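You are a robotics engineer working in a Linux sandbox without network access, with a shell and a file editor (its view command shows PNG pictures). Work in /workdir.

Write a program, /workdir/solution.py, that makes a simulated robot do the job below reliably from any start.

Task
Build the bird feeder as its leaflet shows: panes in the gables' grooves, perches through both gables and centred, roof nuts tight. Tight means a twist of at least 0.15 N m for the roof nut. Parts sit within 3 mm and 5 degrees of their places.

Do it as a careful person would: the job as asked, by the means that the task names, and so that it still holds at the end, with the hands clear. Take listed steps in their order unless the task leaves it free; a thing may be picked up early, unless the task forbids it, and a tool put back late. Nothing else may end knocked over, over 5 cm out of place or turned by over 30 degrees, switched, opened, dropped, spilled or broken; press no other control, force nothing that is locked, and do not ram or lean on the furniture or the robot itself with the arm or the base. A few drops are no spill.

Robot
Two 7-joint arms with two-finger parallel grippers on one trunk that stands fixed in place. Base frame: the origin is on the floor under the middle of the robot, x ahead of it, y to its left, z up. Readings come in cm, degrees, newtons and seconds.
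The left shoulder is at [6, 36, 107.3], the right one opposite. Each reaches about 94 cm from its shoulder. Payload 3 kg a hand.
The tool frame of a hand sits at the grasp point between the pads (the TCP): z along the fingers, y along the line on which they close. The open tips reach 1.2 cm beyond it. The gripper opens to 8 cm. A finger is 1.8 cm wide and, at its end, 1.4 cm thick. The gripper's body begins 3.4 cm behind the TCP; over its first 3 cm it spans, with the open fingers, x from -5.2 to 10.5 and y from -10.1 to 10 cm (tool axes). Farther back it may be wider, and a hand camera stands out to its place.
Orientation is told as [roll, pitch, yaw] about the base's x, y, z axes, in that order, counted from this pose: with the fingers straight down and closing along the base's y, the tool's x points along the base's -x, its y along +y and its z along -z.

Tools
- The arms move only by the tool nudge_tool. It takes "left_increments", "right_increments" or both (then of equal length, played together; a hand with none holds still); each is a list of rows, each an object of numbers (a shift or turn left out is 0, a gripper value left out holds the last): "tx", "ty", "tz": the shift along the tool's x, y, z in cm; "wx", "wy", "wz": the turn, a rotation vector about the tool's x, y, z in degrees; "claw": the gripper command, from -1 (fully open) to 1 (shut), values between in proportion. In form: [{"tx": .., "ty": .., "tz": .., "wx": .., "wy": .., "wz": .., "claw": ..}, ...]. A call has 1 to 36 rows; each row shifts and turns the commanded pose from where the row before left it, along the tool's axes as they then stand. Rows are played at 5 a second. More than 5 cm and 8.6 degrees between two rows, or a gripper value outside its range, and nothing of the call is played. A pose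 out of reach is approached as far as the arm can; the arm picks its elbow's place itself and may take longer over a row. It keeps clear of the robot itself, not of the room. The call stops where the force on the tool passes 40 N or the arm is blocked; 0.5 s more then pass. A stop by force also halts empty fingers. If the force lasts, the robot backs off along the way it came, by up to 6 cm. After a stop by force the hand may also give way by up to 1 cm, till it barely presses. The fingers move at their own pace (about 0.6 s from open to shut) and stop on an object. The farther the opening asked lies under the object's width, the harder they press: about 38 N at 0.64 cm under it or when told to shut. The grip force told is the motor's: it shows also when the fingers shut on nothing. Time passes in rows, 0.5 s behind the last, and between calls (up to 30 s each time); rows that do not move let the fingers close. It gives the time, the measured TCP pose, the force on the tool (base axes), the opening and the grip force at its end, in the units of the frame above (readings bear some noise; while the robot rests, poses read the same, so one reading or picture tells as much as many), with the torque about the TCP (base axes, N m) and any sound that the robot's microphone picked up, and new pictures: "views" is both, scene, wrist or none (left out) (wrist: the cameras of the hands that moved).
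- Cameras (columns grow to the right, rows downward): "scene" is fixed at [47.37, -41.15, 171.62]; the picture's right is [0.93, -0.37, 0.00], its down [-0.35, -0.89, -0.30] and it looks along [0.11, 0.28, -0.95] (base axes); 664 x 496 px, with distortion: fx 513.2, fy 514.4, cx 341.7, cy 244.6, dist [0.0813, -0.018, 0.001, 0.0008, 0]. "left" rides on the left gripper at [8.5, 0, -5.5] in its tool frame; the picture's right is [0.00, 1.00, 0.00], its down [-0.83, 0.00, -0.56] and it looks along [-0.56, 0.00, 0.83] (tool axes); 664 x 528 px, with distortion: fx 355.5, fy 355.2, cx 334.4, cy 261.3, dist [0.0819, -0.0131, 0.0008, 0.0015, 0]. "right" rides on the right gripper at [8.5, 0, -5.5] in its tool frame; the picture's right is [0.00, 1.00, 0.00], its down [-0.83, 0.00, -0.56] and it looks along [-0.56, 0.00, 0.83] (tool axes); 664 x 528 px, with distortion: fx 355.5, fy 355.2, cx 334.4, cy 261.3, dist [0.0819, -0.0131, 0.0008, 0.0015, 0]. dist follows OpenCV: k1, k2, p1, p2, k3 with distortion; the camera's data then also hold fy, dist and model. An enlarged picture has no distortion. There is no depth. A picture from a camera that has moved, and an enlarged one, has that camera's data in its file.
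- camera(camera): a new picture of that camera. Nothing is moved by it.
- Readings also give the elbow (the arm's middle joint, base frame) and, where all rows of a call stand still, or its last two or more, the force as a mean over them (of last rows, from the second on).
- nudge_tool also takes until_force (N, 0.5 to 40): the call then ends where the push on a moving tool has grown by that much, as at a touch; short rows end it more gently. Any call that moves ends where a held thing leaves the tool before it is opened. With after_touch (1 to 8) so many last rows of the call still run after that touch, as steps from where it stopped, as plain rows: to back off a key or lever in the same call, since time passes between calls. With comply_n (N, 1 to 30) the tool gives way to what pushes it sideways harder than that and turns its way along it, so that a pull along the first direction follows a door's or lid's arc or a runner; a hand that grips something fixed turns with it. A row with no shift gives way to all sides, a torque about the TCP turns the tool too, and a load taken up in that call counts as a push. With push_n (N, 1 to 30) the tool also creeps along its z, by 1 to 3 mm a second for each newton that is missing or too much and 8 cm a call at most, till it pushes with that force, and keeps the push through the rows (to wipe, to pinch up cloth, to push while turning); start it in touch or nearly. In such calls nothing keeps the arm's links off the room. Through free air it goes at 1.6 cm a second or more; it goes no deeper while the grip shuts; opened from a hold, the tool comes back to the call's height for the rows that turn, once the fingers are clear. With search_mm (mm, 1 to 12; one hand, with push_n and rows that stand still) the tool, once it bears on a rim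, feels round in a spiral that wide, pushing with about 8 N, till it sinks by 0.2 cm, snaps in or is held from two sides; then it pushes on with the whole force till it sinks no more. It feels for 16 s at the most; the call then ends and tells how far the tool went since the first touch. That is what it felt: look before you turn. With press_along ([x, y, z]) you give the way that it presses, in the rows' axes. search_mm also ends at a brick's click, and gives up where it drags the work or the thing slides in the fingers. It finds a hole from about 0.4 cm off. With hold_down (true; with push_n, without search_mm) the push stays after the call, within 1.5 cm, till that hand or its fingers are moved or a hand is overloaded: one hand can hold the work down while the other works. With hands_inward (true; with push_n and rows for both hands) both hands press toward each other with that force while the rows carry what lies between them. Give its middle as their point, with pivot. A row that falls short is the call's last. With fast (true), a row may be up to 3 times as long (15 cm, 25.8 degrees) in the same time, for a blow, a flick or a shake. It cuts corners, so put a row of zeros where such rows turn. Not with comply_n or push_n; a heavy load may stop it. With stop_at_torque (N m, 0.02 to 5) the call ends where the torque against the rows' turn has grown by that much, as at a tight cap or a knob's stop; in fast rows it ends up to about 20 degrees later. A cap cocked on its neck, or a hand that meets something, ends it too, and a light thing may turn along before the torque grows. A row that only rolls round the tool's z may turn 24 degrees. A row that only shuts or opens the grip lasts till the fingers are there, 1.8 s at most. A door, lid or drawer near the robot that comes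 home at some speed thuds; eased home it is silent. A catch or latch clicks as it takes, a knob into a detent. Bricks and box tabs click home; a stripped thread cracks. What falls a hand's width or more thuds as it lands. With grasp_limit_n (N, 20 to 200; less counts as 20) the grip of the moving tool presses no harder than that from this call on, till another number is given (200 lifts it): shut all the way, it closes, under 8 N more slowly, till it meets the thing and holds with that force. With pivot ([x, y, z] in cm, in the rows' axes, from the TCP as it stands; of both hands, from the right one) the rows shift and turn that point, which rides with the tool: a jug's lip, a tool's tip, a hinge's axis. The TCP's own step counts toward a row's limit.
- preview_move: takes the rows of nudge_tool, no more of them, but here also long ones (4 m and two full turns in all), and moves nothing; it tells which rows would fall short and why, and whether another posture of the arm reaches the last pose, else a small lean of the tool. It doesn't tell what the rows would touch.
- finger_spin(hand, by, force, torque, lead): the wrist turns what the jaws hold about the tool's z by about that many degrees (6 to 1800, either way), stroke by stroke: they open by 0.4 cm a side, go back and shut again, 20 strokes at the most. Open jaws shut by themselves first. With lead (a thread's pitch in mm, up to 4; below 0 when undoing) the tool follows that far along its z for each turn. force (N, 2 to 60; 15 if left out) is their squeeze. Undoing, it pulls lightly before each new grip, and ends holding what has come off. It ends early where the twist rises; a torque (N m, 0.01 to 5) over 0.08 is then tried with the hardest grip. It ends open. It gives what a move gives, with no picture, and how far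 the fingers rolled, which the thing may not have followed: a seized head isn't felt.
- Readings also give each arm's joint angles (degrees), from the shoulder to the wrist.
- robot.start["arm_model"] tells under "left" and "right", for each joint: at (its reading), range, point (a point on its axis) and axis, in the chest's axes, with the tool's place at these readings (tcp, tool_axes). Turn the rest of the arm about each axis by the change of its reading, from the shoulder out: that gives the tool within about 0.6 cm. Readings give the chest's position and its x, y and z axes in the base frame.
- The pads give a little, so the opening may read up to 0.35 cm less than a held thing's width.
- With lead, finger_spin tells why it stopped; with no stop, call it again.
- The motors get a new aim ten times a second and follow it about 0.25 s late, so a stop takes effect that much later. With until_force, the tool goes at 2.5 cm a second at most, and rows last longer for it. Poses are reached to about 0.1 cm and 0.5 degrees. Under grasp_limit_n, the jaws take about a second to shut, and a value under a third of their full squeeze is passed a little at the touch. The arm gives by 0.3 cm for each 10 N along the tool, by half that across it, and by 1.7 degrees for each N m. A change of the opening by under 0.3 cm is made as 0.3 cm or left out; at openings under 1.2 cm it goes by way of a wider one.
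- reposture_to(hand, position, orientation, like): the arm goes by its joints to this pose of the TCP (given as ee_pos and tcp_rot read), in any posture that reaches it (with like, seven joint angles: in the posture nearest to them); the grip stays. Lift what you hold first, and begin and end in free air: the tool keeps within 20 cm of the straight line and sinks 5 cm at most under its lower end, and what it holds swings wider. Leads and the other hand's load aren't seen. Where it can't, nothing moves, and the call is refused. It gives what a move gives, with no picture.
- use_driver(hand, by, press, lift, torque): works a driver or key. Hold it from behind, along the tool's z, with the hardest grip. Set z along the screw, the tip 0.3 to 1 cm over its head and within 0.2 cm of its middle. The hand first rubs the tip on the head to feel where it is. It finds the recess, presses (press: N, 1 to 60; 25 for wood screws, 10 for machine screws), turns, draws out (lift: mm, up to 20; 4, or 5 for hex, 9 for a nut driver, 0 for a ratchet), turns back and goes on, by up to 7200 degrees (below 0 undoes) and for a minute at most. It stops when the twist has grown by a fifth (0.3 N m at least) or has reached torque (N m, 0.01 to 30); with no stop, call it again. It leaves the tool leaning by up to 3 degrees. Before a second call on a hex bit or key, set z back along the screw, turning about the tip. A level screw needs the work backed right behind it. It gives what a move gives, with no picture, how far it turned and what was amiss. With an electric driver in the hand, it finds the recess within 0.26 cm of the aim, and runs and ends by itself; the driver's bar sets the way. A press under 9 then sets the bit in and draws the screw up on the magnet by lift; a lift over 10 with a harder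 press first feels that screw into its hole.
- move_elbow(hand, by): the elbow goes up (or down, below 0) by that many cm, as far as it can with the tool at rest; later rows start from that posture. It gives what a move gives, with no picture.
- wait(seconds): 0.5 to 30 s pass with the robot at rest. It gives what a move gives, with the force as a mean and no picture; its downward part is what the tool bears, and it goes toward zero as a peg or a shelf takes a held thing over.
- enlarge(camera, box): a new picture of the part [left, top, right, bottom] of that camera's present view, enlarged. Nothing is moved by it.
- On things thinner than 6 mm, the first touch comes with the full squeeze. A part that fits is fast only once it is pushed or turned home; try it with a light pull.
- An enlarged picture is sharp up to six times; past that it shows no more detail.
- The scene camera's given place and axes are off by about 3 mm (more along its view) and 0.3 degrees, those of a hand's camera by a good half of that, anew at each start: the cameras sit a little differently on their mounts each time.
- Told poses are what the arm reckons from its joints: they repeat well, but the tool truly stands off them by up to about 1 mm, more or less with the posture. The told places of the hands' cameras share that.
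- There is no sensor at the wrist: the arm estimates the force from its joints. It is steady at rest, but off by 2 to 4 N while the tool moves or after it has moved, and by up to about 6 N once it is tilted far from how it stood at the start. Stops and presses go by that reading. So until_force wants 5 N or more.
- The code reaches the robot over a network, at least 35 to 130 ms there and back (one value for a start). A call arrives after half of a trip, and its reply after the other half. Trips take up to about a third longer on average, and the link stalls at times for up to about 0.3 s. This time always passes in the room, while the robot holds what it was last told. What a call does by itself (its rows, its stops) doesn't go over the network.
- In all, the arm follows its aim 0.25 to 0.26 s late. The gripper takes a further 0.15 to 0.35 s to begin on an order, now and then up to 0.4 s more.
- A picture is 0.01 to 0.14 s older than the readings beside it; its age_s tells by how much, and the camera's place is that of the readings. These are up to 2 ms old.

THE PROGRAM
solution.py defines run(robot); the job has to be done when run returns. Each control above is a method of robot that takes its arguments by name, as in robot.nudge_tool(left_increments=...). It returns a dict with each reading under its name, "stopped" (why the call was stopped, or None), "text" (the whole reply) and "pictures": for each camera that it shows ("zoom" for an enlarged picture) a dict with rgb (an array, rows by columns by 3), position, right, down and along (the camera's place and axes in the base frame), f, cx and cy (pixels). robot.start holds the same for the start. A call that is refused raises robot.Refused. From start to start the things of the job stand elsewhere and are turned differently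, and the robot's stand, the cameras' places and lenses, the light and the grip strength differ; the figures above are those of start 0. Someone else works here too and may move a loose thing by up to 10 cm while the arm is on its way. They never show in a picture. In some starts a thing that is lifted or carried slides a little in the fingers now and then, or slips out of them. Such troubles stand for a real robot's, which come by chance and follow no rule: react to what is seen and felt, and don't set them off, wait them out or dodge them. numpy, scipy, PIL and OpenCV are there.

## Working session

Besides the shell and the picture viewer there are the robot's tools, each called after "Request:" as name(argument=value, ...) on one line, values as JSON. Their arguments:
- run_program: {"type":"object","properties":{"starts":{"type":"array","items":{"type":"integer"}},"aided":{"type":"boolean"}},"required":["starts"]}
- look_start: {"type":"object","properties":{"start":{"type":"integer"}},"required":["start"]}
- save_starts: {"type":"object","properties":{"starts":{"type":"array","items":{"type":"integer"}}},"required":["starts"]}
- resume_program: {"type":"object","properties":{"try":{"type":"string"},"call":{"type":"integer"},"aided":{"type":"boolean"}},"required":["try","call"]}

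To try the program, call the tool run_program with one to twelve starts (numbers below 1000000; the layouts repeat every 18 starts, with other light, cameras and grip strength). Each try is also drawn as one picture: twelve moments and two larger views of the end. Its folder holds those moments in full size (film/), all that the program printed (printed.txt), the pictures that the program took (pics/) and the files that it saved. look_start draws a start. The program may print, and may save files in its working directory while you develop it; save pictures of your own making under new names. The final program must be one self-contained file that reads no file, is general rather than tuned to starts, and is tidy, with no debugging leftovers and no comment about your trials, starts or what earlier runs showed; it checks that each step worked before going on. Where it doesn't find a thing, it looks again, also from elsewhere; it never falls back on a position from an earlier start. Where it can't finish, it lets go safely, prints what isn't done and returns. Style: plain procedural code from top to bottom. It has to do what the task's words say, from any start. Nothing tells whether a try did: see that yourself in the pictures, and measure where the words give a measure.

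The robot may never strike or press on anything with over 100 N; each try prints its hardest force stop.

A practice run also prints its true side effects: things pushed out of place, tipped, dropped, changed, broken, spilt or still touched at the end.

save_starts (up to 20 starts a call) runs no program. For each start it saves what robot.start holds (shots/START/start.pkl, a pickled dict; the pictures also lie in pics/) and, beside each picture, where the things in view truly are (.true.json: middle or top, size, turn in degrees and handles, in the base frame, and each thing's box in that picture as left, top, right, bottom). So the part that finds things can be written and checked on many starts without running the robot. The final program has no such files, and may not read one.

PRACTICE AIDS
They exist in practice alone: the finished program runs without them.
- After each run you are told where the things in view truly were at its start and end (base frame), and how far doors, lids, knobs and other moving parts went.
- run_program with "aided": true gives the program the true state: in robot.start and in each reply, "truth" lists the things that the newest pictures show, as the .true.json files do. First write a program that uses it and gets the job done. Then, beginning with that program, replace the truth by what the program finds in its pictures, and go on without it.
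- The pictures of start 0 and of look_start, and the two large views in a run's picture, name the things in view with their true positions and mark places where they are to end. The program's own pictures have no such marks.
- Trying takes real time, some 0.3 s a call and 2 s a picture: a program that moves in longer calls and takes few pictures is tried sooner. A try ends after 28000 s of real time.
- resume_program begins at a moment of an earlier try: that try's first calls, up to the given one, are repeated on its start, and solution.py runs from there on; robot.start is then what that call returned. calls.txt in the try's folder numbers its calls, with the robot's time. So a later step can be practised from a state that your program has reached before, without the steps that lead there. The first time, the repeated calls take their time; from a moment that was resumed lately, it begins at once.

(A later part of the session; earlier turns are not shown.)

```bash
cd /workdir && cat p/10_geometry.py
```

```text
"""Builds the bird feeder of the leaflet.

Things are found by fitting their edges to the pictures of the hand cameras. One hand carries a part to
just before its seat, the other hand's camera measures it against the feeder, and it is slid home under a
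force limit and checked. Lengths are in cm, angles in degrees, poses are 4 x 4 matrices in the base frame.
"""
import contextlib
import itertools

import cv2
import numpy as np
from scipy.spatial import ConvexHull
from scipy.spatial.transform import Rotation

TABLE = 74.0
HANDS = ('left', 'right')
OTHER = {'left': 'right', 'right': 'left'}
SIDE = {'left': 1, 'right': -1}
RANDOM = np.random.default_rng(0)

STATE = {}      # the robot, its newest readings and what is known of the table
MOUNT = {}      # hand: correction of its camera's pose
TINT = {}       # hand: the table's colour in its camera
BEFORE = {}     # place of an overview: its picture from when all things were last found
WORLD = {}      # thing: pose
HELD = {}       # hand: (thing, its pose in the tool frame)
SHARES = {}     # thing: the share of its edges that the last overview showed
LOST = {}       # part that slipped from the fingers, or was disturbed: where it was at that moment
MISSED = {}     # part: the poses of the tool at which it could not be gripped
GAPS = {}       # hand: the least and the greatest opening at which it holds what it should
SEATED = {}     # part: its pose in the frame of the feeder's floor
STORED = {}     # part that rides on a thing but is not seated: (that thing, its pose in that thing's frame)


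class Trouble(Exception):
    """A step that did not work."""


# ---------------------------------------------------------------- geometry

def frame(at=(0, 0, 0), turn=(0, 0, 0)):
    """The pose with this position and rotation vector; both may be arrays of many."""
    pose = np.tile(np.eye(4), np.broadcast_shapes(np.shape(at), np.shape(turn))[:-1] + (1, 1))
    pose[..., :3, :3] = Rotation.from_rotvec(np.radians(turn)).as_matrix()
    pose[..., :3, 3] = at
    return pose


def yawed(angles):
    """Turns about the vertical."""
    return frame(turn=np.outer(angles, (0, 0, 1)))


def inv(pose):
    return np.linalg.inv(pose)


def carry(pose, points):
    """Points that are given in the pose's frame, in the frame that the pose is given in."""
    return points @ np.swapaxes(pose[..., :3, :3], -1, -2) + pose[..., None, :3, 3]


def norm(vectors):
    return np.linalg.norm(vectors, axis=-1)


def unit(vectors):
    return vectors / (norm(vectors)[..., None] + 1e-12)


def rotation_of(pose):
    return np.degrees(Rotation.from_matrix(pose[:3, :3]).as_rotvec())


def yaw_of(pose):
    return np.degrees(np.arctan2(pose[1, 0], pose[0, 0]))


def wrap(angle):
    return (angle + 180) % 360 - 180


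def shifted(pose, by):
    return frame(by) @ pose


def raised(pose, by):
    return shifted(pose, (0, 0, by))


def apart(a, b):
    """Distance and angle between two poses."""
    return norm(a[:3, 3] - b[:3, 3]), norm(rotation_of(inv(a) @ b))


DOWN = frame(turn=(0, 180, 0))      # fingers straight down
HALF_TURN = frame(turn=(0, 0, 180))


# ---------------------------------------------------------------- shapes
# An edge sample is a row of: point, direction, and the signed radius by which a round thing's outline
# stands off its axis. A solid is the list of corners of a convex piece.

def line(a, b, radius=0.0, end_radius=None):
    a, b = np.array(a, float), np.array(b, float)
    count = max(3, int(norm(b - a) / 0.35))
    part = (np.arange(count)[:, None] + 1) / (count + 1)
    radii = radius + part * (0 if end_radius is None else end_radius - radius)
    return np.hstack([a + (b - a) * part, np.tile(unit(b - a), (count, 1)), radii])


def outline(corners):
    return np.vstack([line(a, b) for a, b in zip(corners, corners[1:] + corners[:1])])


def oblong(x0, x1, y0, y1, z):
    return outline([(x0, y0, z), (x1, y0, z), (x1, y1, z), (x0, y1, z)])


def ring(centre, axis, radius, count=20):
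    angle = np.linspace(0, 2 * np.pi, count, endpoint=False)[:, None]
    u, v = np.eye(3)[(axis + 1) % 3], np.eye(3)[(axis + 2) % 3]
    return np.hstack([centre + radius * (np.cos(angle) * u + np.sin(angle) * v),
                      np.cos(angle) * v - np.sin(angle) * u, 0 * angle])


def round_sides(a, b, radius, end_radius=None):
    end_radius = radius if end_radius is None else end_radius
    return np.vstack([line(a, b, radius, end_radius), line(a, b, -radius, -end_radius)])


def cylinder(a, b, radius):
    axis = int(np.argmax(np.abs(np.subtract(b, a))))
    return np.vstack([ring(a, axis, radius, 10)[:, :3], ring(b, axis, radius, 10)[:, :3]])


def prism(profile, axis, half):
    """The corners of a profile that is drawn out along an axis, one face after the other."""
    return np.array([np.insert(np.array(p, float), axis, end) for end in (-half, half) for p in profile])


def block(x0, x1, y0, y1, z0, z1):
    return prism([(y0, z0), (y1, z0), (y1, z1), (y0, z1)], 0, (x1 - x0) / 2) + ((x0 + x1) / 2, 0, 0)


def prism_edges(corners):
    near, far = (list(face) for face in np.split(corners, 2))
    return np.vstack([outline(near), outline(far)] + [line(a, b) for a, b in zip(near, far)])


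def mirrored(half):
    return half + [(-a, b) for a, b in half[::-1]]


def surface(corners, step=0.6):
    """Points all over a convex solid."""
    points = []
    for a, b, c in corners[ConvexHull(corners).simplices]:
        count = int(max(norm(b - a), norm(c - a), norm(c - b)) / step * 2) + 1
        i, j = np.triu_indices(count + 1)
        points.append(a + np.outer(i, b - a) / count + np.outer(count - j, c - a) / count)
    points = np.vstack(points)
    return np.vstack([corners, points[np.unique(np.round(points / step), axis=0, return_index=True)[1]]])


def faces(corners):
    """The planes that bound a convex solid."""
    return np.unique(np.round(ConvexHull(corners).equations, 5), axis=0)


def shape(edges, solids):
    corners = np.vstack(solids)
    return {'edges': np.vstack(edges), 'corners': corners, 'middle': (corners.min(axis=0) + corners.max(axis=0)) / 2,
            'faces': [faces(s) for s in solids], 'hull': faces(corners),
            'cloud': np.vstack([surface(s) for s in solids])}


def floor_shape():
    solids = [block(-8.5, 8.5, -5.7, 5.7, 0, 2)]
    edges = [prism_edges(solids[0])]
    for s in (-1, 1):
        edges += [oblong(6.15 * s, 7.45 * s, -4.05, 4.05, 2), oblong(-5.55, 5.55, 4.25 * s, 4.95 * s, 2),
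                  round_sides((ROD_X * s, 0, 2), (ROD_X * s, 0, ROD_TOP - 0.1), 0.3),
                  ring((ROD_X * s, 0, ROD_TOP), 2, 0.2, 10)]
        solids.append(cylinder((ROD_X * s, 0, 2), (ROD_X * s, 0, ROD_TOP - 0.1), 0.29))
    return shape(edges, solids)


def ramp_shape():
    solid = prism(mirrored([(1.7, 0), (1.7, 1), (0.6, 2)]), 0, 6)
    return shape([prism_edges(solid)] + [ring((x, 0, 2), 2, 0.38) for x in (-ROD_X, ROD_X)], [solid])


def fence_shape():
    solid = block(-5.5, 5.5, -0.3, 0.3, 0.08, 3.2)
    return shape([prism_edges(solid)], [solid])


def gable_shape():
    ear = [(5.2, 1.1), (7, 1.5), (7.5, 2.1), (7.5, 3.7), (7, 4.3), (5.2, 4.7)]
    edges = [prism_edges(prism(mirrored([(4, 0.08), (4, 1.1)] + ear + [(5.2, 9.55), (0.8, 11.9)]), 1, 0.6))]
    solids = [prism(mirrored([(5.2, 1.1), (5.2, 9.55), (0.8, 11.9)]), 1, 0.6), block(-4, 4, -0.6, 0.6, 0.08, 1.1)]
    for s in (-1, 1):
        solids.append(prism([(s * x, z) for x, z in ear], 1, 0.6))
        edges += [ring((6.4 * s, y, 2.9), 1, 0.53) for y in (-0.6, 0.6)]
        edges += [line((x * s, 0.6, 3.5), (x * s, 0.6, 10)) for x in (2.4, 2.8)]
    return shape(edges, solids)


def pane_shape():
    solid = prism(mirrored([(6.4, 0), (6.6, 0.28), (6.6, 7)]), 1, 0.15)
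    stripes = [line((-5.8, y, z), (5.8, y, z))[::2] for y in (-0.16, 0.16) for z in (5.9, 6.23)]
    return shape([prism_edges(solid)] + stripes, [solid])


def perch_shape():
    edges = [round_sides((-9, 0, 0), (9, 0, 0), 0.45)]
    solid = [cylinder((-9, 0, 0), (9, 0, 0), 0.44), cylinder((-9.5, 0, 0), (9.5, 0, 0), 0.29)]
    for s in (-1, 1):
        edges += [round_sides((9 * s, 0, 0), (9.5 * s, 0, 0), 0.45, 0.3), ring((9.5 * s, 0, 0), 0, 0.3)]
    return shape(edges, [np.vstack(solid)])


def roof_shape():
    half = [(0.9, 3.17), (7.06, 0), (7.38, 0.48), (0.9, 3.96), (0.9, 5.2)]
    solids = [block(-9.5, 9.5, -0.9, 0.9, 3.17, 5.2)]
    solids += [prism([(s * y, z) for y, z in half[:4]], 0, 9.5) for s in (-1, 1)]
    holes = [ring((x, 0, 5.2), 2, 0.38) for x in (-ROD_X, ROD_X)]
    return shape([prism_edges(prism(mirrored(half), 0, 9.5))] + holes, solids)


def bar_shape():
    solids = [block(-5.5, 5.5, -0.8, 0.8, 0, 0.8), cylinder((-1.1, 0, 3.7), (1.1, 0, 3.7), 0.3)]
    edges = [prism_edges(solids[0])]
    for s in (-1, 1):
        edges += [ring((ROD_X * s, 0, 0.8), 2, 0.39), round_sides((1.1 * s, 0, 0.9), (1.1 * s, 0, 2.8), 0.3)]
        solids.append(cylinder((1.1 * s, 0, 0.8), (1.1 * s, 0, 3.7), 0.29))
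    return shape(edges, solids)


def nut_shape():
    edges = [ring((0, 0, 1.9), 2, 1.05, 48), ring((0, 0, 1.9), 2, 0.335), ring((0, 0, 0.6), 2, 1.1, 24),
             ring((0, 0, 0), 2, 0.73), round_sides((0, 0, 0.6), (0, 0, 1.8), 1.1),
             round_sides((0, 0, 0), (0, 0, 0.6), 0.73)]
    return shape(edges, [cylinder((0, 0, 0.6), (0, 0, 1.9), 1.08), cylinder((0, 0, 0), (0, 0, 0.6), 0.72)])


def rack_shape():
    solids = [block(-13.95, 13.95, -6, 6, 0, 0.6)]
    edges = [prism_edges(solids[0])]
    for (name, x), s in itertools.product(RACK_SLOTS.items(), (-1, 1)):
        half, top = {'fence': (0.37, 1.7), 'pane': (0.2, 3.1), 'gable': (0.68, 1.7)}[name.split()[0]]
        solids.append(block(x + s * half, x + s * (half + 0.55), -3.52, 3.52, 0.6, top))
        edges.append(oblong(x + s * half, x + s * (half + 0.55), -3.52, 3.52, top)[::2])
    return shape(edges, solids)


def rest_shape():
    solids = [block(x - 0.6, x + 0.6, y0, y1, 0, 1.7) for x in (-6, 6)
              for y0, y1 in ((-3.4, -2.6), (-1.6, 1.6), (2.6, 3.4))] + [block(-5.4, 5.4, -0.6, 0.6, 0, 0.5)]
    return shape([prism_edges(s) for s in solids], solids)


ROD_X, ROD_TOP = 4.4, 16.57
RACK_SLOTS = {'fence 1': -12.42, 'fence 2': -8.22, 'pane 1': -3.71, 'pane 2': 0.92, 'gable 1': 6.36, 'gable 2': 12.3}
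SHAPES = {'floor': floor_shape(), 'ramp': ramp_shape(), 'fence': fence_shape(), 'gable': gable_shape(),
          'pane': pane_shape(), 'perch': perch_shape(), 'roof': roof_shape(), 'bar': bar_shape(),
          'nut': nut_shape(), 'rack': rack_shape(), 'rest': rest_shape()}


def kind_of(name):
    return name.split()[0]


def shape_of(name):
    return SHAPES[kind_of(name)]


def cloud_of(name, pose):
    """Points all over a thing."""
    return carry(pose, shape_of(name)['cloud'])


def middle_of(name, pose):
    """A level frame at the middle of a thing."""
    return frame(carry(pose, shape_of(name)['middle'][None])[..., 0, :])


def lowest(name, pose):
    """The height of a thing's lowest corner over the table."""
    return carry(pose, shape_of(name)['corners'])[..., 2].min(axis=-1) - TABLE


def at_rest(name, pose):
    """The pose with a round part turned to keep its y level, and laid on the table exactly if it nearly lies there."""
    axis = {'perch': 0, 'nut': 2}.get(kind_of(name))
    if axis is not None and abs(pose[2, axis]) < 0.97:
        spin = np.arctan2(-pose[2, 1], pose[2, 2]) if axis == 0 else np.arctan2(pose[2, 1], pose[2, 0])
        pose = pose @ frame(turn=np.degrees(spin) * np.eye(3)[axis])
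    down = min(shape_of(name)['hull'][:, :3] @ pose[:3, :3].T, key=lambda normal: normal[2])
    pivot = middle_of(name, pose)
    level = pivot @ frame(turn=np.degrees(np.cross(down, (0, 0, -1)))) @ inv(pivot) @ pose
    near = apart(pose, level)[1] < (8 if kind_of(name) == 'nut' else 1.8) and abs(lowest(name, level)) < 0.25
    return raised(level, -lowest(name, level)) if near else pose


def hand_boxes(opening):
    """The hand as boxes (x0, x1, y0, y1, z0, z1) in the tool frame: fingers, body, wrist, then the camera."""
    y = opening / 2
    return np.array([(-0.9, 0.9, y, y + 1.45, -0.9, 1.2), (-0.9, 0.9, -y - 1.45, -y, -0.9, 1.2),
                     (-1.1, 1.1, y + 0.5, y + 2.7, -3.4, -0.9), (-1.1, 1.1, -y - 2.7, -y - 0.5, -3.4, -0.9),
                     (-1.8, 1.8, -9.75, 9.75, -3.9, -3.4), (-1.9, 1.9, -10.3, 10.3, -5.5, -3.9),
                     (-2.3, 2.3, -10.3, 10.3, -7.5, -5.5), (-3.2, 3.2, -10.3, 10.3, -15, -7.5),
                     (-4.5, 4.5, -3.2, 3.2, -24, -10.3), (-5.2, -2.9, -1.6, 1.6, -8.2, -4.6),
                     (3, 7.6, -0.5, 0.5, -9.5, -6.6), (7.5, 10.7, -1.2, 1.2, -8.4, -5)])


ARM_RADIUS = 6.5
CAMERA_AT = np.array([8.5, 0, -5.5])
CAMERA_TILT = 34.2


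def hand_points(opening, step):
    """Points all over the hand, in the tool frame."""
    return np.vstack([surface(block(*box), step) for box in hand_boxes(opening)])


HAND_POINTS = np.vstack([hand_points(1, 1.4), hand_points(8, 1.4)])
```

```bash
cd /workdir && grep -n "== nut 1" runs/058_start151/log.txt | head -3; awk '/== nut 1/{f=1} f' runs/058_start151/log.txt | cut -c1-230 | head -70; ls runs/058_start151/state_*
```

```text
281:[1624s c590] == nut 1
[1624s c590] == nut 1
[1636s c594] take nut 1 left cost 0.8 grip [0.  0.  1.9] lean/yaw [ 0. -0.  0.] 62.0 stretch/q7 [54.1 80.6]
[1644s c597]   fit116 nut 1 q0.89 d[0.09 0.06 0.02] [ 0.01 -0.   -0.03] sway 0.01/0.00
[1654s c602]   took nut 1 gap 2.11 39.2
[1656s c603]   ! stopped in row 8 (left hand): the held thing left the tool; th ['heard: thud'] ([64.6, 16.21, 93.11], 0.0, 'nut 1')
the left hand was stopped on its way; trying again
[1666s c609]   cand nut 1 [(0.65, array([64.5, 12.5]))]
[1666s c609]   best117 nut 1 share 0.68 [64.43 12.55 75.15] z [-0.41 -0.41  0.82] y [-0.79  0.61 -0.09] low -0.03 others [0.67 0.68 0.58 0.56 0.46 0.   0.   0.22 0.   0.   0.   0.   0.   0.01]
[1690s c617]   best118 nut 1 share 0.84 [64.47 12.52 75.23] z [ 0.   -0.46 -0.89] y [ 0.48  0.78 -0.4 ] low -0.10 others [0.84 0.84 0.39]
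[1690s c617]   best119 nut 1 share 0.84 [64.48 12.52 75.18] z [-0.01 -0.46 -0.89] y [-0.47 -0.78  0.4 ] low -0.15 others [0.85 0.68 0.75 0.52 0.5  0.49 0.5  0.44 0.48 0.44 0.41 0.49 0.46 0.46 0.45 0.42 0.45 0.41 0.41 0.48 0.42 0.3
[1690s c617] FIND nut 1 [64.7  16.16] -> (array([64.49, 12.94]), -91)
[1690s c617]   other ways nut 1 33 0.4s
[1690s c617] take nut 1 right cost 6.1 grip [0.3  0.   0.73] lean/yaw [ 3. -0.  0.] 89.0 stretch/q7 [ 67.3 -51.9]
[1708s c619]   fit120 nut 1 q0.89 d[ 0.04 -0.04 -0.01] [ 0.01  0.   -0.73] sway 0.00/0.00
[1719s c625]   ! stopped in row 1 (right hand): the force on the tool passed it  ([64.66, 12.45, 75.92], 2.56, '-')
[1721s c626]   took nut 1 gap 2.56 0.1
the nut does not stand where it was put; trying again
[1749s c637]   cand nut 1 [(0.54, array([64.5, 12.5]))]
[1749s c637]   best121 nut 1 share 0.68 [64.49 12.51 75.46] z [-0.42 -0.37  0.83] y [-0.12  0.93  0.35] low 0.27 others [0.75 0.67 0.55 0.   0.   0.   0.   0.   0.   0.   0.   0.   0.   0.  ]
[1773s c645]   best122 nut 1 share 0.81 [64.6  12.56 75.2 ] z [-0.01 -0.44 -0.9 ] y [ 0.61  0.71 -0.35] low -0.10 others [0.81 0.81 0.41]
[1773s c645]   best123 nut 1 share 0.83 [64.61 12.56 75.17] z [-0.01 -0.44 -0.9 ] y [ 0.61  0.71 -0.35] low -0.14 others [0.83 0.72 0.69 0.52 0.53 0.49 0.52 0.45 0.48 0.44 0.47 0.43 0.41 0.45 0.43 0.39 0.43 0.4  0.41 0.41 0.4  0.3
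[1773s c645] FIND nut 1 [ 65. -30.] -> (array([64.62, 12.97]), -91)
[1773s c645]   other ways nut 1 33 0.4s
[1773s c645] take nut 1 right cost 5.4 grip [0.42 0.   0.52] lean/yaw [ 4. -0.  0.] 89.0 stretch/q7 [ 67.1 -52.9]
[1792s c647]   fit124 nut 1 q0.89 d[ 0.06 -0.07 -0.01] [ 0.01  0.   -0.64] sway 0.00/0.00
[1805s c654]   took nut 1 gap 2.07 38.6
the nut does not stand where it was put; trying again
[1833s c665]   cand nut 1 [(0.7, array([ 64. , -29.5]))]
[1833s c665]   best125 nut 1 share 0.79 [ 64.59 -29.62  73.35] z [-0.74  0.64 -0.23] y [0.65 0.76 0.  ] low -1.92 others [0.7  0.84 0.65 0.5  0.44 0.46 0.43 0.42 0.39 0.   0.33 0.   0.   0.  ]
[1855s c672]   best126 nut 1 share 0.57 [ 63.92 -29.57  75.44] z [0.72 0.56 0.41] y [-0.44  0.82 -0.36] low 0.34 others [0.55 0.52 0.5 ]
[1855s c672]   best127 nut 1 share 0.87 [ 64.22 -29.59  75.17] z [-0.78  0.63  0.  ] y [-0.63 -0.78  0.  ] low 0.08 others [0.86 0.57 0.57 0.55 0.54 0.53 0.52 0.5  0.46 0.45 0.45 0.47 0.45 0.45 0.43 0.44 0.44 0.42 0.45 0.47 0.43 0
[1855s c672] FIND nut 1 [ 65. -30.] -> (array([ 64.97, -30.19]), -39)
[1855s c672]   other ways nut 1 22 2.8s
[1855s c672] take nut 1 right cost 2.6 grip [0.52 0.   0.95] lean/yaw [19. 23.  0.] 141.0 stretch/q7 [  59.4 -153.6]
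[1889s c674]   fit128 nut 1 q0.92 d[0.04 0.01 0.  ] [-0.  -0.  -0.4] sway 0.00/0.00
[1897s c678]   took nut 1 gap 2.07 39.1
the nut does not stand where it was put; trying again
[1922s c688]   elbow right [-32.   5.  33. 101.  -2.  86.   2.] [ -3.   4.   4. 101.  -0.  86.   0.]
[1922s c689]   cand nut 1 [(0.68, array([ 61.5, -26. ]))]
[1922s c689]   best129 nut 1 share 0.91 [ 62.13 -25.71  72.15] z [-0.52  0.85 -0.01] y [0.85 0.52 0.  ] low -2.94 others [0.84 0.82 0.73 0.74 0.65 0.55 0.58 0.6  0.47 0.31 0.   0.   0.   0.  ]
[1943s c696]   best130 nut 1 share 0.55 [ 61.56 -26.01  75.31] z [0.82 0.26 0.51] y [-0.46 -0.23  0.86] low 0.23 others [0.53 0.51 0.34]
[1943s c696]   best131 nut 1 share 0.80 [ 61.82 -26.11  75.11] z [-0.5   0.87 -0.  ] y [-0.87 -0.5   0.  ] low 0.03 others [0.6  0.66 0.53 0.53 0.55 0.52 0.54 0.5  0.5  0.47 0.52 0.5  0.5  0.53 0.48 0.51 0.47 0.46 0.48 0.45 0.44 0
[1943s c696] FIND nut 1 [ 62.47 -26.82] -> (array([ 62.32, -26.96]), 120)
[1943s c696]   other ways nut 1 12 3.4s
[1943s c696] take nut 1 right cost 2.8 grip [0.52 0.   0.95] lean/yaw [26. 15.  0.] 120.0 stretch/q7 [  54.5 -143.5]
[1977s c698]   fit132 nut 1 q0.87 d[0.03 0.08 0.01] [ 0.    0.   -0.94] sway 0.00/0.00
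[1985s c702]   took nut 1 gap 2.11 39.3
the nut does not stand where it was put; trying again
[2007s c712]   cand nut 1 [(0.69, array([ 62., -26.]))]
[2007s c712]   best133 nut 1 share 0.88 [ 62.32 -25.61  72.22] z [-0.51  0.86 -0.01] y [0.86 0.51 0.  ] low -2.88 others [0.85 0.81 0.85 0.72 0.8  0.66 0.59 0.45 0.43 0.42 0.   0.   0.   0.  ]
[2028s c719]   best134 nut 1 share 0.57 [ 62.18 -25.9   75.2 ] z [0.72 0.57 0.4 ] y [-0.65  0.35  0.67] low 0.09 others [0.58 0.6  0.4 ]
[2028s c719]   best135 nut 1 share 0.84 [ 62.16 -25.99  75.06] z [-0.51  0.86 -0.  ] y [-0.86 -0.51 -0.  ] low -0.02 others [0.73 0.59 0.57 0.59 0.55 0.56 0.6  0.58 0.54 0.49 0.52 0.51 0.51 0.49 0.5  0.48 0.47 0.48 0.5  0.52 0.47 
[2028s c719] FIND nut 1 [ 62.47 -26.82] -> (array([ 62.65, -26.83]), 121)
[2028s c719]   other ways nut 1 11 3.2s
[2028s c719] take nut 1 right cost 3.2 grip [0.73 0.   0.83] lean/yaw [26. 15.  0.] 121.0 stretch/q7 [  54.9 -143.5]
[2062s c721]   fit136 nut 1 q0.91 d[-0.04  0.13  0.03] [ 0.01  0.   -0.88] sway 0.01/0.00
[2070s c725]   took nut 1 gap 2.05 38.5
the nut does not stand where it was put; trying again
[2094s c735]   elbow right [-32.   5.  33. 101.  -2.  87.   2.] [ -1.   4.   1. 101.  -0.  87.   0.]
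[2094s c736]   cand nut 1 [(0.69, array([ 61.5, -26. ]))]
[2094s c736]   best137 nut 1 share 0.94 [ 61.92 -25.89  73.07] z [-0.51  0.86 -0.02] y [ 0.86  0.51 -0.  ] low -2.03 others [0.87 0.79 0.69 0.75 0.54 0.49 0.55 0.44 0.32 0.35 0.   0.   0.   0.  ]
[2116s c743]   best138 nut 1 share 0.58 [ 61.66 -26.16  75.19] z [0.72 0.57 0.4 ] y [-0.39  0.81 -0.44] low 0.06 others [0.57 0.55 0.56]
[2116s c743]   best139 nut 1 share 0.83 [ 61.63 -26.23  75.06] z [-0.5   0.87 -0.  ] y [-0.87 -0.5  -0.  ] low -0.02 others [0.56 0.57 0.54 0.57 0.59 0.56 0.54 0.52 0.52 0.52 0.49 0.47 0.48 0.48 0.5  0.47 0.46 0.47 0.49 0.44 0.46 
[2116s c743] FIND nut 1 [ 62.47 -26.82] -> (array([ 62.11, -27.07]), 120)
[2116s c743]   other ways nut 1 12 3.7s
[2116s c743] take nut 1 right cost 3.0 grip [0.52 0.   0.95] lean/yaw [26. 15.  0.] 120.0 stretch/q7 [  54.3 -143.8]
[2149s c745]   fit140 nut 1 q0.91 d[-0.01  0.09  0.01] [ 0.    0.   -0.92] sway 0.00/0.00
[2162s c752]   took nut 1 gap 2.07 39.3
the nut does not stand where it was put; trying again
[2185s c762]   cand nut 1 [(0.69, array([ 62., -26.]))]
runs/058_start151/state_bar.pkl
runs/058_start151/state_calibrate_both.pkl
runs/058_start151/state_fence1.pkl
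runs/058_start151/state_fence2.pkl
runs/058_start151/state_gable1.pkl
runs/058_start151/state_gable2.pkl
runs/058_start151/state_nut1.pkl
runs/058_start151/state_pane1.pkl
runs/058_start151/state_pane2.pkl
runs/058_start151/state_perch1.pkl
runs/058_start151/state_perch2.pkl
runs/058_start151/state_ramp.pkl
runs/058_start151/state_roof.pkl
runs/058_start151/state_set_up_floor.pkl
runs/058_start151/state_site.pkl
runs/058_start151/state_slip181.pkl
runs/058_start151/state_slip605.pkl
runs/058_start151/state_slip76.pkl
```

```bash
cd /workdir && sed -n 696,712p runs/058_start151/calls.txt | cut -c1-400; ls runs/058_start151 | grep -v -E "^(best|fit|find|state)"; ls runs/058_start151/film; cat xr.py; cat mk.py
```

```text
696 1943.4 s enlarge
697 1977.0 s nudge_tool
698 1977.1 s enlarge
699 1978.9 s nudge_tool
700 1981.5 s nudge_tool
701 1982.7 s nudge_tool
702 1985.1 s nudge_tool
703 1988.5 s nudge_tool
704 1991.8 s nudge_tool
705 1993.0 s nudge_tool
706 1995.0 s nudge_tool
707 1996.2 s nudge_tool
708 2001.2 s nudge_tool
709 2004.4 s nudge_tool
710 2004.5 s enlarge
711 2007.4 s nudge_tool
712 2007.5 s enlarge
calls.txt
film
film.png
log.txt
pics
printed.txt
solution.py
00_0s.png
01_81s.png
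02_126s.png
03_202s.png
04_372s.png
05_606s.png
06_863s.png
07_1184s.png
08_1464s.png
09_1813s.png
10_2149s.png
11_2622s.png
_COUNT=2
import sys,glob,pickle
core=''.join(open(f).read() for f in sorted(glob.glob('/workdir/p/[0-9]*.py')))
open('/workdir/core.py','w').write(core)
out=core
if 'final' not in sys.argv:
    out+=open('/workdir/p/tail.py').read()
    for a in sys.argv[1:]:
        if a.endswith('.pkl'):
            d=pickle.load(open(a,'rb'));st=pickle.load(open('/workdir/shots/0/start.pkl','rb'))
            for p in st['pictures'].values(): p['rgb']=p['rgb'][...,:0]
            d['start']={k:st[k] for k in ('pictures','chest position')};out+=f'_RESUME = {pickle.dumps(d)!r}\n';print('resume at call',d['call'],d['step'])
        elif a.endswith('.py'): out+=open(a).read()
open('/workdir/solution.py','w').write(out)
compile(out,'s','exec');print(len(core.split('\n')),'lines')
```

```bash
cd /workdir && python mont2.py 058_start151 131 136 3; cat mont2.py
```

```text
import cv2,numpy as np,glob,os,sys
run,a,b=sys.argv[1],int(sys.argv[2]),int(sys.argv[3]); w=int(sys.argv[4]) if len(sys.argv)>4 else 5
fs=[f for f in glob.glob(f'/workdir/runs/{run}/pics/*.png') if a<=int(os.path.basename(f).split('_')[0])<=b]
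fs.sort(key=lambda f:int(os.path.basename(f).split('_')[0]))
ims=[];W=1660//w
for f in fs:
    im=cv2.resize(cv2.imread(f),(W,W*528//664)); cv2.putText(im,os.path.basename(f).split('_')[0],(5,25),0,1,(0,255,255),2); ims.append(im)
while len(ims)%w: ims.append(ims[0]*0)
cv2.imwrite('/workdir/v.jpg',np.vstack([np.hstack(ims[i:i+w]) for i in range(0,len(ims),w)]))Traceback (most recent call last):
  File "/workdir/mont2.py", line 9, in <module>
    cv2.imwrite('/workdir/v.jpg',np.vstack([np.hstack(ims[i:i+w]) for i in range(0,len(ims),w)]))
                                 ~~~~~~~~~^^^^^^^^^^^^^^^^^^^^^^^^^^^^^^^^^^^^^^^^^^^^^^^^^^^^^^
    return _nx.concatenate(arrs, 0, dtype=dtype, casting=casting)
           ~~~~~~~~~~~~~~~^^^^^^^^^^^^^^^^^^^^^^^^^^^^^^^^^^^^^^^
ValueError: need at least one array to concatenate
```

```bash
cd /workdir && cat off.py; cat ed.py; ls runs/058_start151/find*; ls runs/058_start162 | grep -v -E "^(best|fit)"; awk '/== nut 2/{f=1} f' runs/058_start162/log.txt | cut -c1-230 | head -40
```

```text
# offline helper: load a state checkpoint into core
import pickle, numpy as np, importlib, core
from core import *
np.set_printoptions(precision=2, suppress=True, linewidth=200)
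def load(path):
    d=pickle.load(open(path,'rb')); st=pickle.load(open('/workdir/shots/0/start.pkl','rb'))
    STATE.clear();STATE.update(d['STATE'],reading=st)
    for k in ('MOUNT','WORLD','SEATED','HELD','STORED','TINT','GAPS','LOST','BEFORE'):
        getattr(core,k).clear(); getattr(core,k).update(d.get(k,{}))
    return d
def load_fit(path):
    pics,bodies,start=pickle.load(open(path,'rb'))
    for p in pics: p['smooth']=cv2.GaussianBlur(p['rgb'].astype(np.float32),(0,0),0.9)
    return pics,bodies,start
def load_drop(path):
    d=load(path)
    for k in ('before','after'):
        for p in d[k]: p['smooth']=cv2.GaussianBlur(p['rgb'].astype(np.float32),(0,0),0.9)
        d[k]=[with_colours(dict(p,hand=p['station'][0])) for p in d[k]]
    return d
G,V,M,J,T=('p/10_geometry.py','p/20_vision.py','p/30_motion.py','p/40_job.py','p/tail.py')
def sub(path, old, new, count=1):
    s=open(path).read(); assert s.count(old)>=1, old; open(path,'w').write(s.replace(old,new,count))
def between(path, a, b, new):
    s=open(path).read(); i=s.index(a); j=s.index(b,i) if b else len(s); open(path,'w').write(s[:i]+new+s[j:])
runs/058_start151/find193_fence2.pkl
runs/058_start151/find204_floor.pkl
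runs/058_start151/find218_fence2.pkl
runs/058_start151/find236_fence2.pkl
runs/058_start151/find5_bar.pkl
runs/058_start151/find617_nut1.pkl
runs/058_start151/find645_nut1.pkl
runs/058_start151/find672_nut1.pkl
runs/058_start151/find696_nut1.pkl
runs/058_start151/find719_nut1.pkl
runs/058_start151/find743_nut1.pkl
runs/058_start151/find769_nut1.pkl
runs/058_start151/find793_nut1.pkl
runs/058_start151/find819_nut1.pkl
runs/058_start151/find843_nut1.pkl
runs/058_start151/find869_nut1.pkl
runs/058_start151/find87_ramp.pkl
calls.txt
film
film.png
find127_bar.pkl
find28_bar.pkl
find4_bar.pkl
find511_bar.pkl
find718_nut2.pkl
find741_nut2.pkl
find743_nut2.pkl
find756_nut2.pkl
find769_nut2.pkl
find795_nut2.pkl
log.txt
pics
printed.txt
solution.py
state_bar.pkl
state_calibrate_both.pkl
state_fence1.pkl
state_fence2.pkl
state_gable1.pkl
state_gable2.pkl
state_nut1.pkl
state_nut2.pkl
state_pane1.pkl
state_pane2.pkl
state_perch1.pkl
state_perch2.pkl
state_ramp.pkl
state_roof.pkl
state_set_up_floor.pkl
state_site.pkl
state_slip15.pkl
state_slip500.pkl
state_slip706.pkl
state_slip728.pkl
[1654s c692] == nut 2
[1666s c696] take nut 2 right cost 0.4 grip [0.  0.  1.9] lean/yaw [ 0. -0.  0.] 78.0 stretch/q7 [ 50.9 -70.1]
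[1677s c699]   fit118 nut 2 q0.91 d[-0.05  0.06  0.02] [ 0.01 -0.    0.01] sway 0.01/0.00
[1685s c703]   took nut 2 gap 2.07 44.0
[1687s c704]   ! stopped in row 6 (right hand): the held thing left the tool; t  ([64.11, -27.94, 90.5], 0.0, 'nut 2')
the right hand was stopped on its way; trying again
[1700s c711]   cand nut 2 [(0.71, array([ 54., -23.])), (0.25, array([ 64.5, -28. ]))]
[1700s c711]   best119 nut 2 share 0.98 [ 64.17 -28.1   74.91] z [0.01 0.   1.  ] y [ 0.99  0.14 -0.01] low -0.05 others [0.97 0.93 0.63 0.68 0.   0.35 0.   0.   0.   0.   0.   0.26 0.  ]
[1723s c718]   best120 nut 2 share 0.93 [ 64.19 -28.14  75.04] z [-0.01  0.    1.  ] y [-0.76  0.65 -0.01] low 0.08 others [0.92 0.93 0.92]
[1723s c718]   best121 nut 2 share 0.92 [ 64.19 -28.14  75.04] z [-0.01  0.    1.  ] y [-0.76  0.65 -0.01] low 0.08 others [0.92 0.92 0.68 0.67 0.67 0.45 0.46 0.43 0.46 0.44 0.45 0.44 0.45 0.42 0.41 0.39 0.39 0.36 0.4  0.39 0.38 0
[1723s c718] FIND nut 2 [ 64.07 -27.95] -> (array([ 64.19, -28.14]), 49)
[1723s c718] take nut 2 right cost 0.4 grip [0.  0.  1.9] lean/yaw [-0. -0. -0.] 69.0 stretch/q7 [ 51.  -61.7]
[1746s c720]   fit122 nut 2 q0.93 d[-0.07  0.04  0.02] [ 0.01 -0.    0.01] sway 0.01/0.00
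[1756s c725]   took nut 2 gap 2.07 43.5
[1758s c726]   ! stopped in row 7 (right hand): the held thing left the tool; t ['heard: thud'] ([64.07, -28.1, 92.23], 0.0, 'nut 2')
the right hand was stopped on its way; trying again
[1771s c733]   cand nut 2 [(0.57, array([ 55.5, -19.5]))]
[1771s c733]   best123 nut 2 share 0.62 [ 55.3  -19.56  74.93] z [0.01 0.01 1.  ] y [-0.95 -0.32  0.01] low -0.03 others [0.51 0.5  0.46 0.   0.   0.   0.02 0.11 0.16 0.   0.   0.09]
[1798s c741]   best124 nut 2 share 0.61 [ 55.4 -19.8  75.3] z [-0.92  0.36  0.14] y [-0.36 -0.93  0.04] low 0.18 others [0.59 0.52 0.49]
[1798s c741]   best125 nut 2 share 0.61 [ 55.41 -19.8   75.37] z [-0.92  0.36  0.14] y [ 0.36  0.93 -0.04] low 0.25 others [0.61 0.62 0.59 0.6  0.57 0.59 0.57 0.56 0.53 0.54 0.49 0.5  0.52 0.52 0.52 0.44 0.51 0.5  0.52 0.53 0.48 0
[1798s c741] FIND nut 2 [ 64.12 -28.1 ] -> None
[1816s c743]   cand nut 2 []
[1816s c743]   best126 nut 2 share 0.00 [ 62.07 -14.04  91.44] z [-0.01 -0.    1.  ] y [-0.67  0.74 -0.  ] low 16.48 others [0. 0. 0. 0. 0. 0. 0. 0. 0. 0. 0.]
[1816s c743] FIND nut 2 [ 64.12 -28.1 ] -> None
[1830s c748]   cand nut 2 [(0.49, array([ 55.5, -20. ])), (0.14, array([ 58.5, -17. ]))]
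[1830s c748]   best127 nut 2 share 0.61 [ 55.3  -19.81  75.33] z [-0.12  0.43 -0.89] y [ 0.97  0.22 -0.03] low -0.00 others [0.55 0.52 0.49 0.   0.   0.   0.   0.   0.   0.   0.   0.  ]
[1853s c756]   best128 nut 2 share 0.64 [ 55.39 -19.86  75.51] z [-0.92  0.36  0.14] y [ 0.32  0.91 -0.25] low 0.43 others [0.61 0.58 0.59]
[1853s c756]   best129 nut 2 share 0.65 [ 55.39 -19.85  75.49] z [-0.92  0.35  0.14] y [ 0.31  0.92 -0.25] low 0.40 others [0.65 0.54 0.57 0.55 0.55 0.55 0.55 0.53 0.5  0.48 0.52 0.51 0.5  0.5  0.49 0.45 0.49 0.46 0.46 0.43 0.46 0
[1853s c756] FIND nut 2 [ 64.12 -28.1 ] -> (array([ 56.25, -20.18]), -21)
[1853s c756]   other ways nut 2 0 5.8s
[1853s c756]   other ways nut 2 0 5.4s
[1853s c756]   other ways nut 2 0 4.7s
[1853s c756]   other ways nut 2 0 4.7s
[1853s c756]   other ways nut 2 0 4.4s
[1853s c756]   other ways nut 2 8 4.1s
[1853s c756]   other ways nut 2 11 3.9s
[1853s c756]   other ways nut 2 8 4.3s
[1853s c756]   other ways nut 2 17 4.0s
[1853s c756]   other ways nut 2 24 1.5s
[1853s c756]   other ways nut 2 32 2.1s
```

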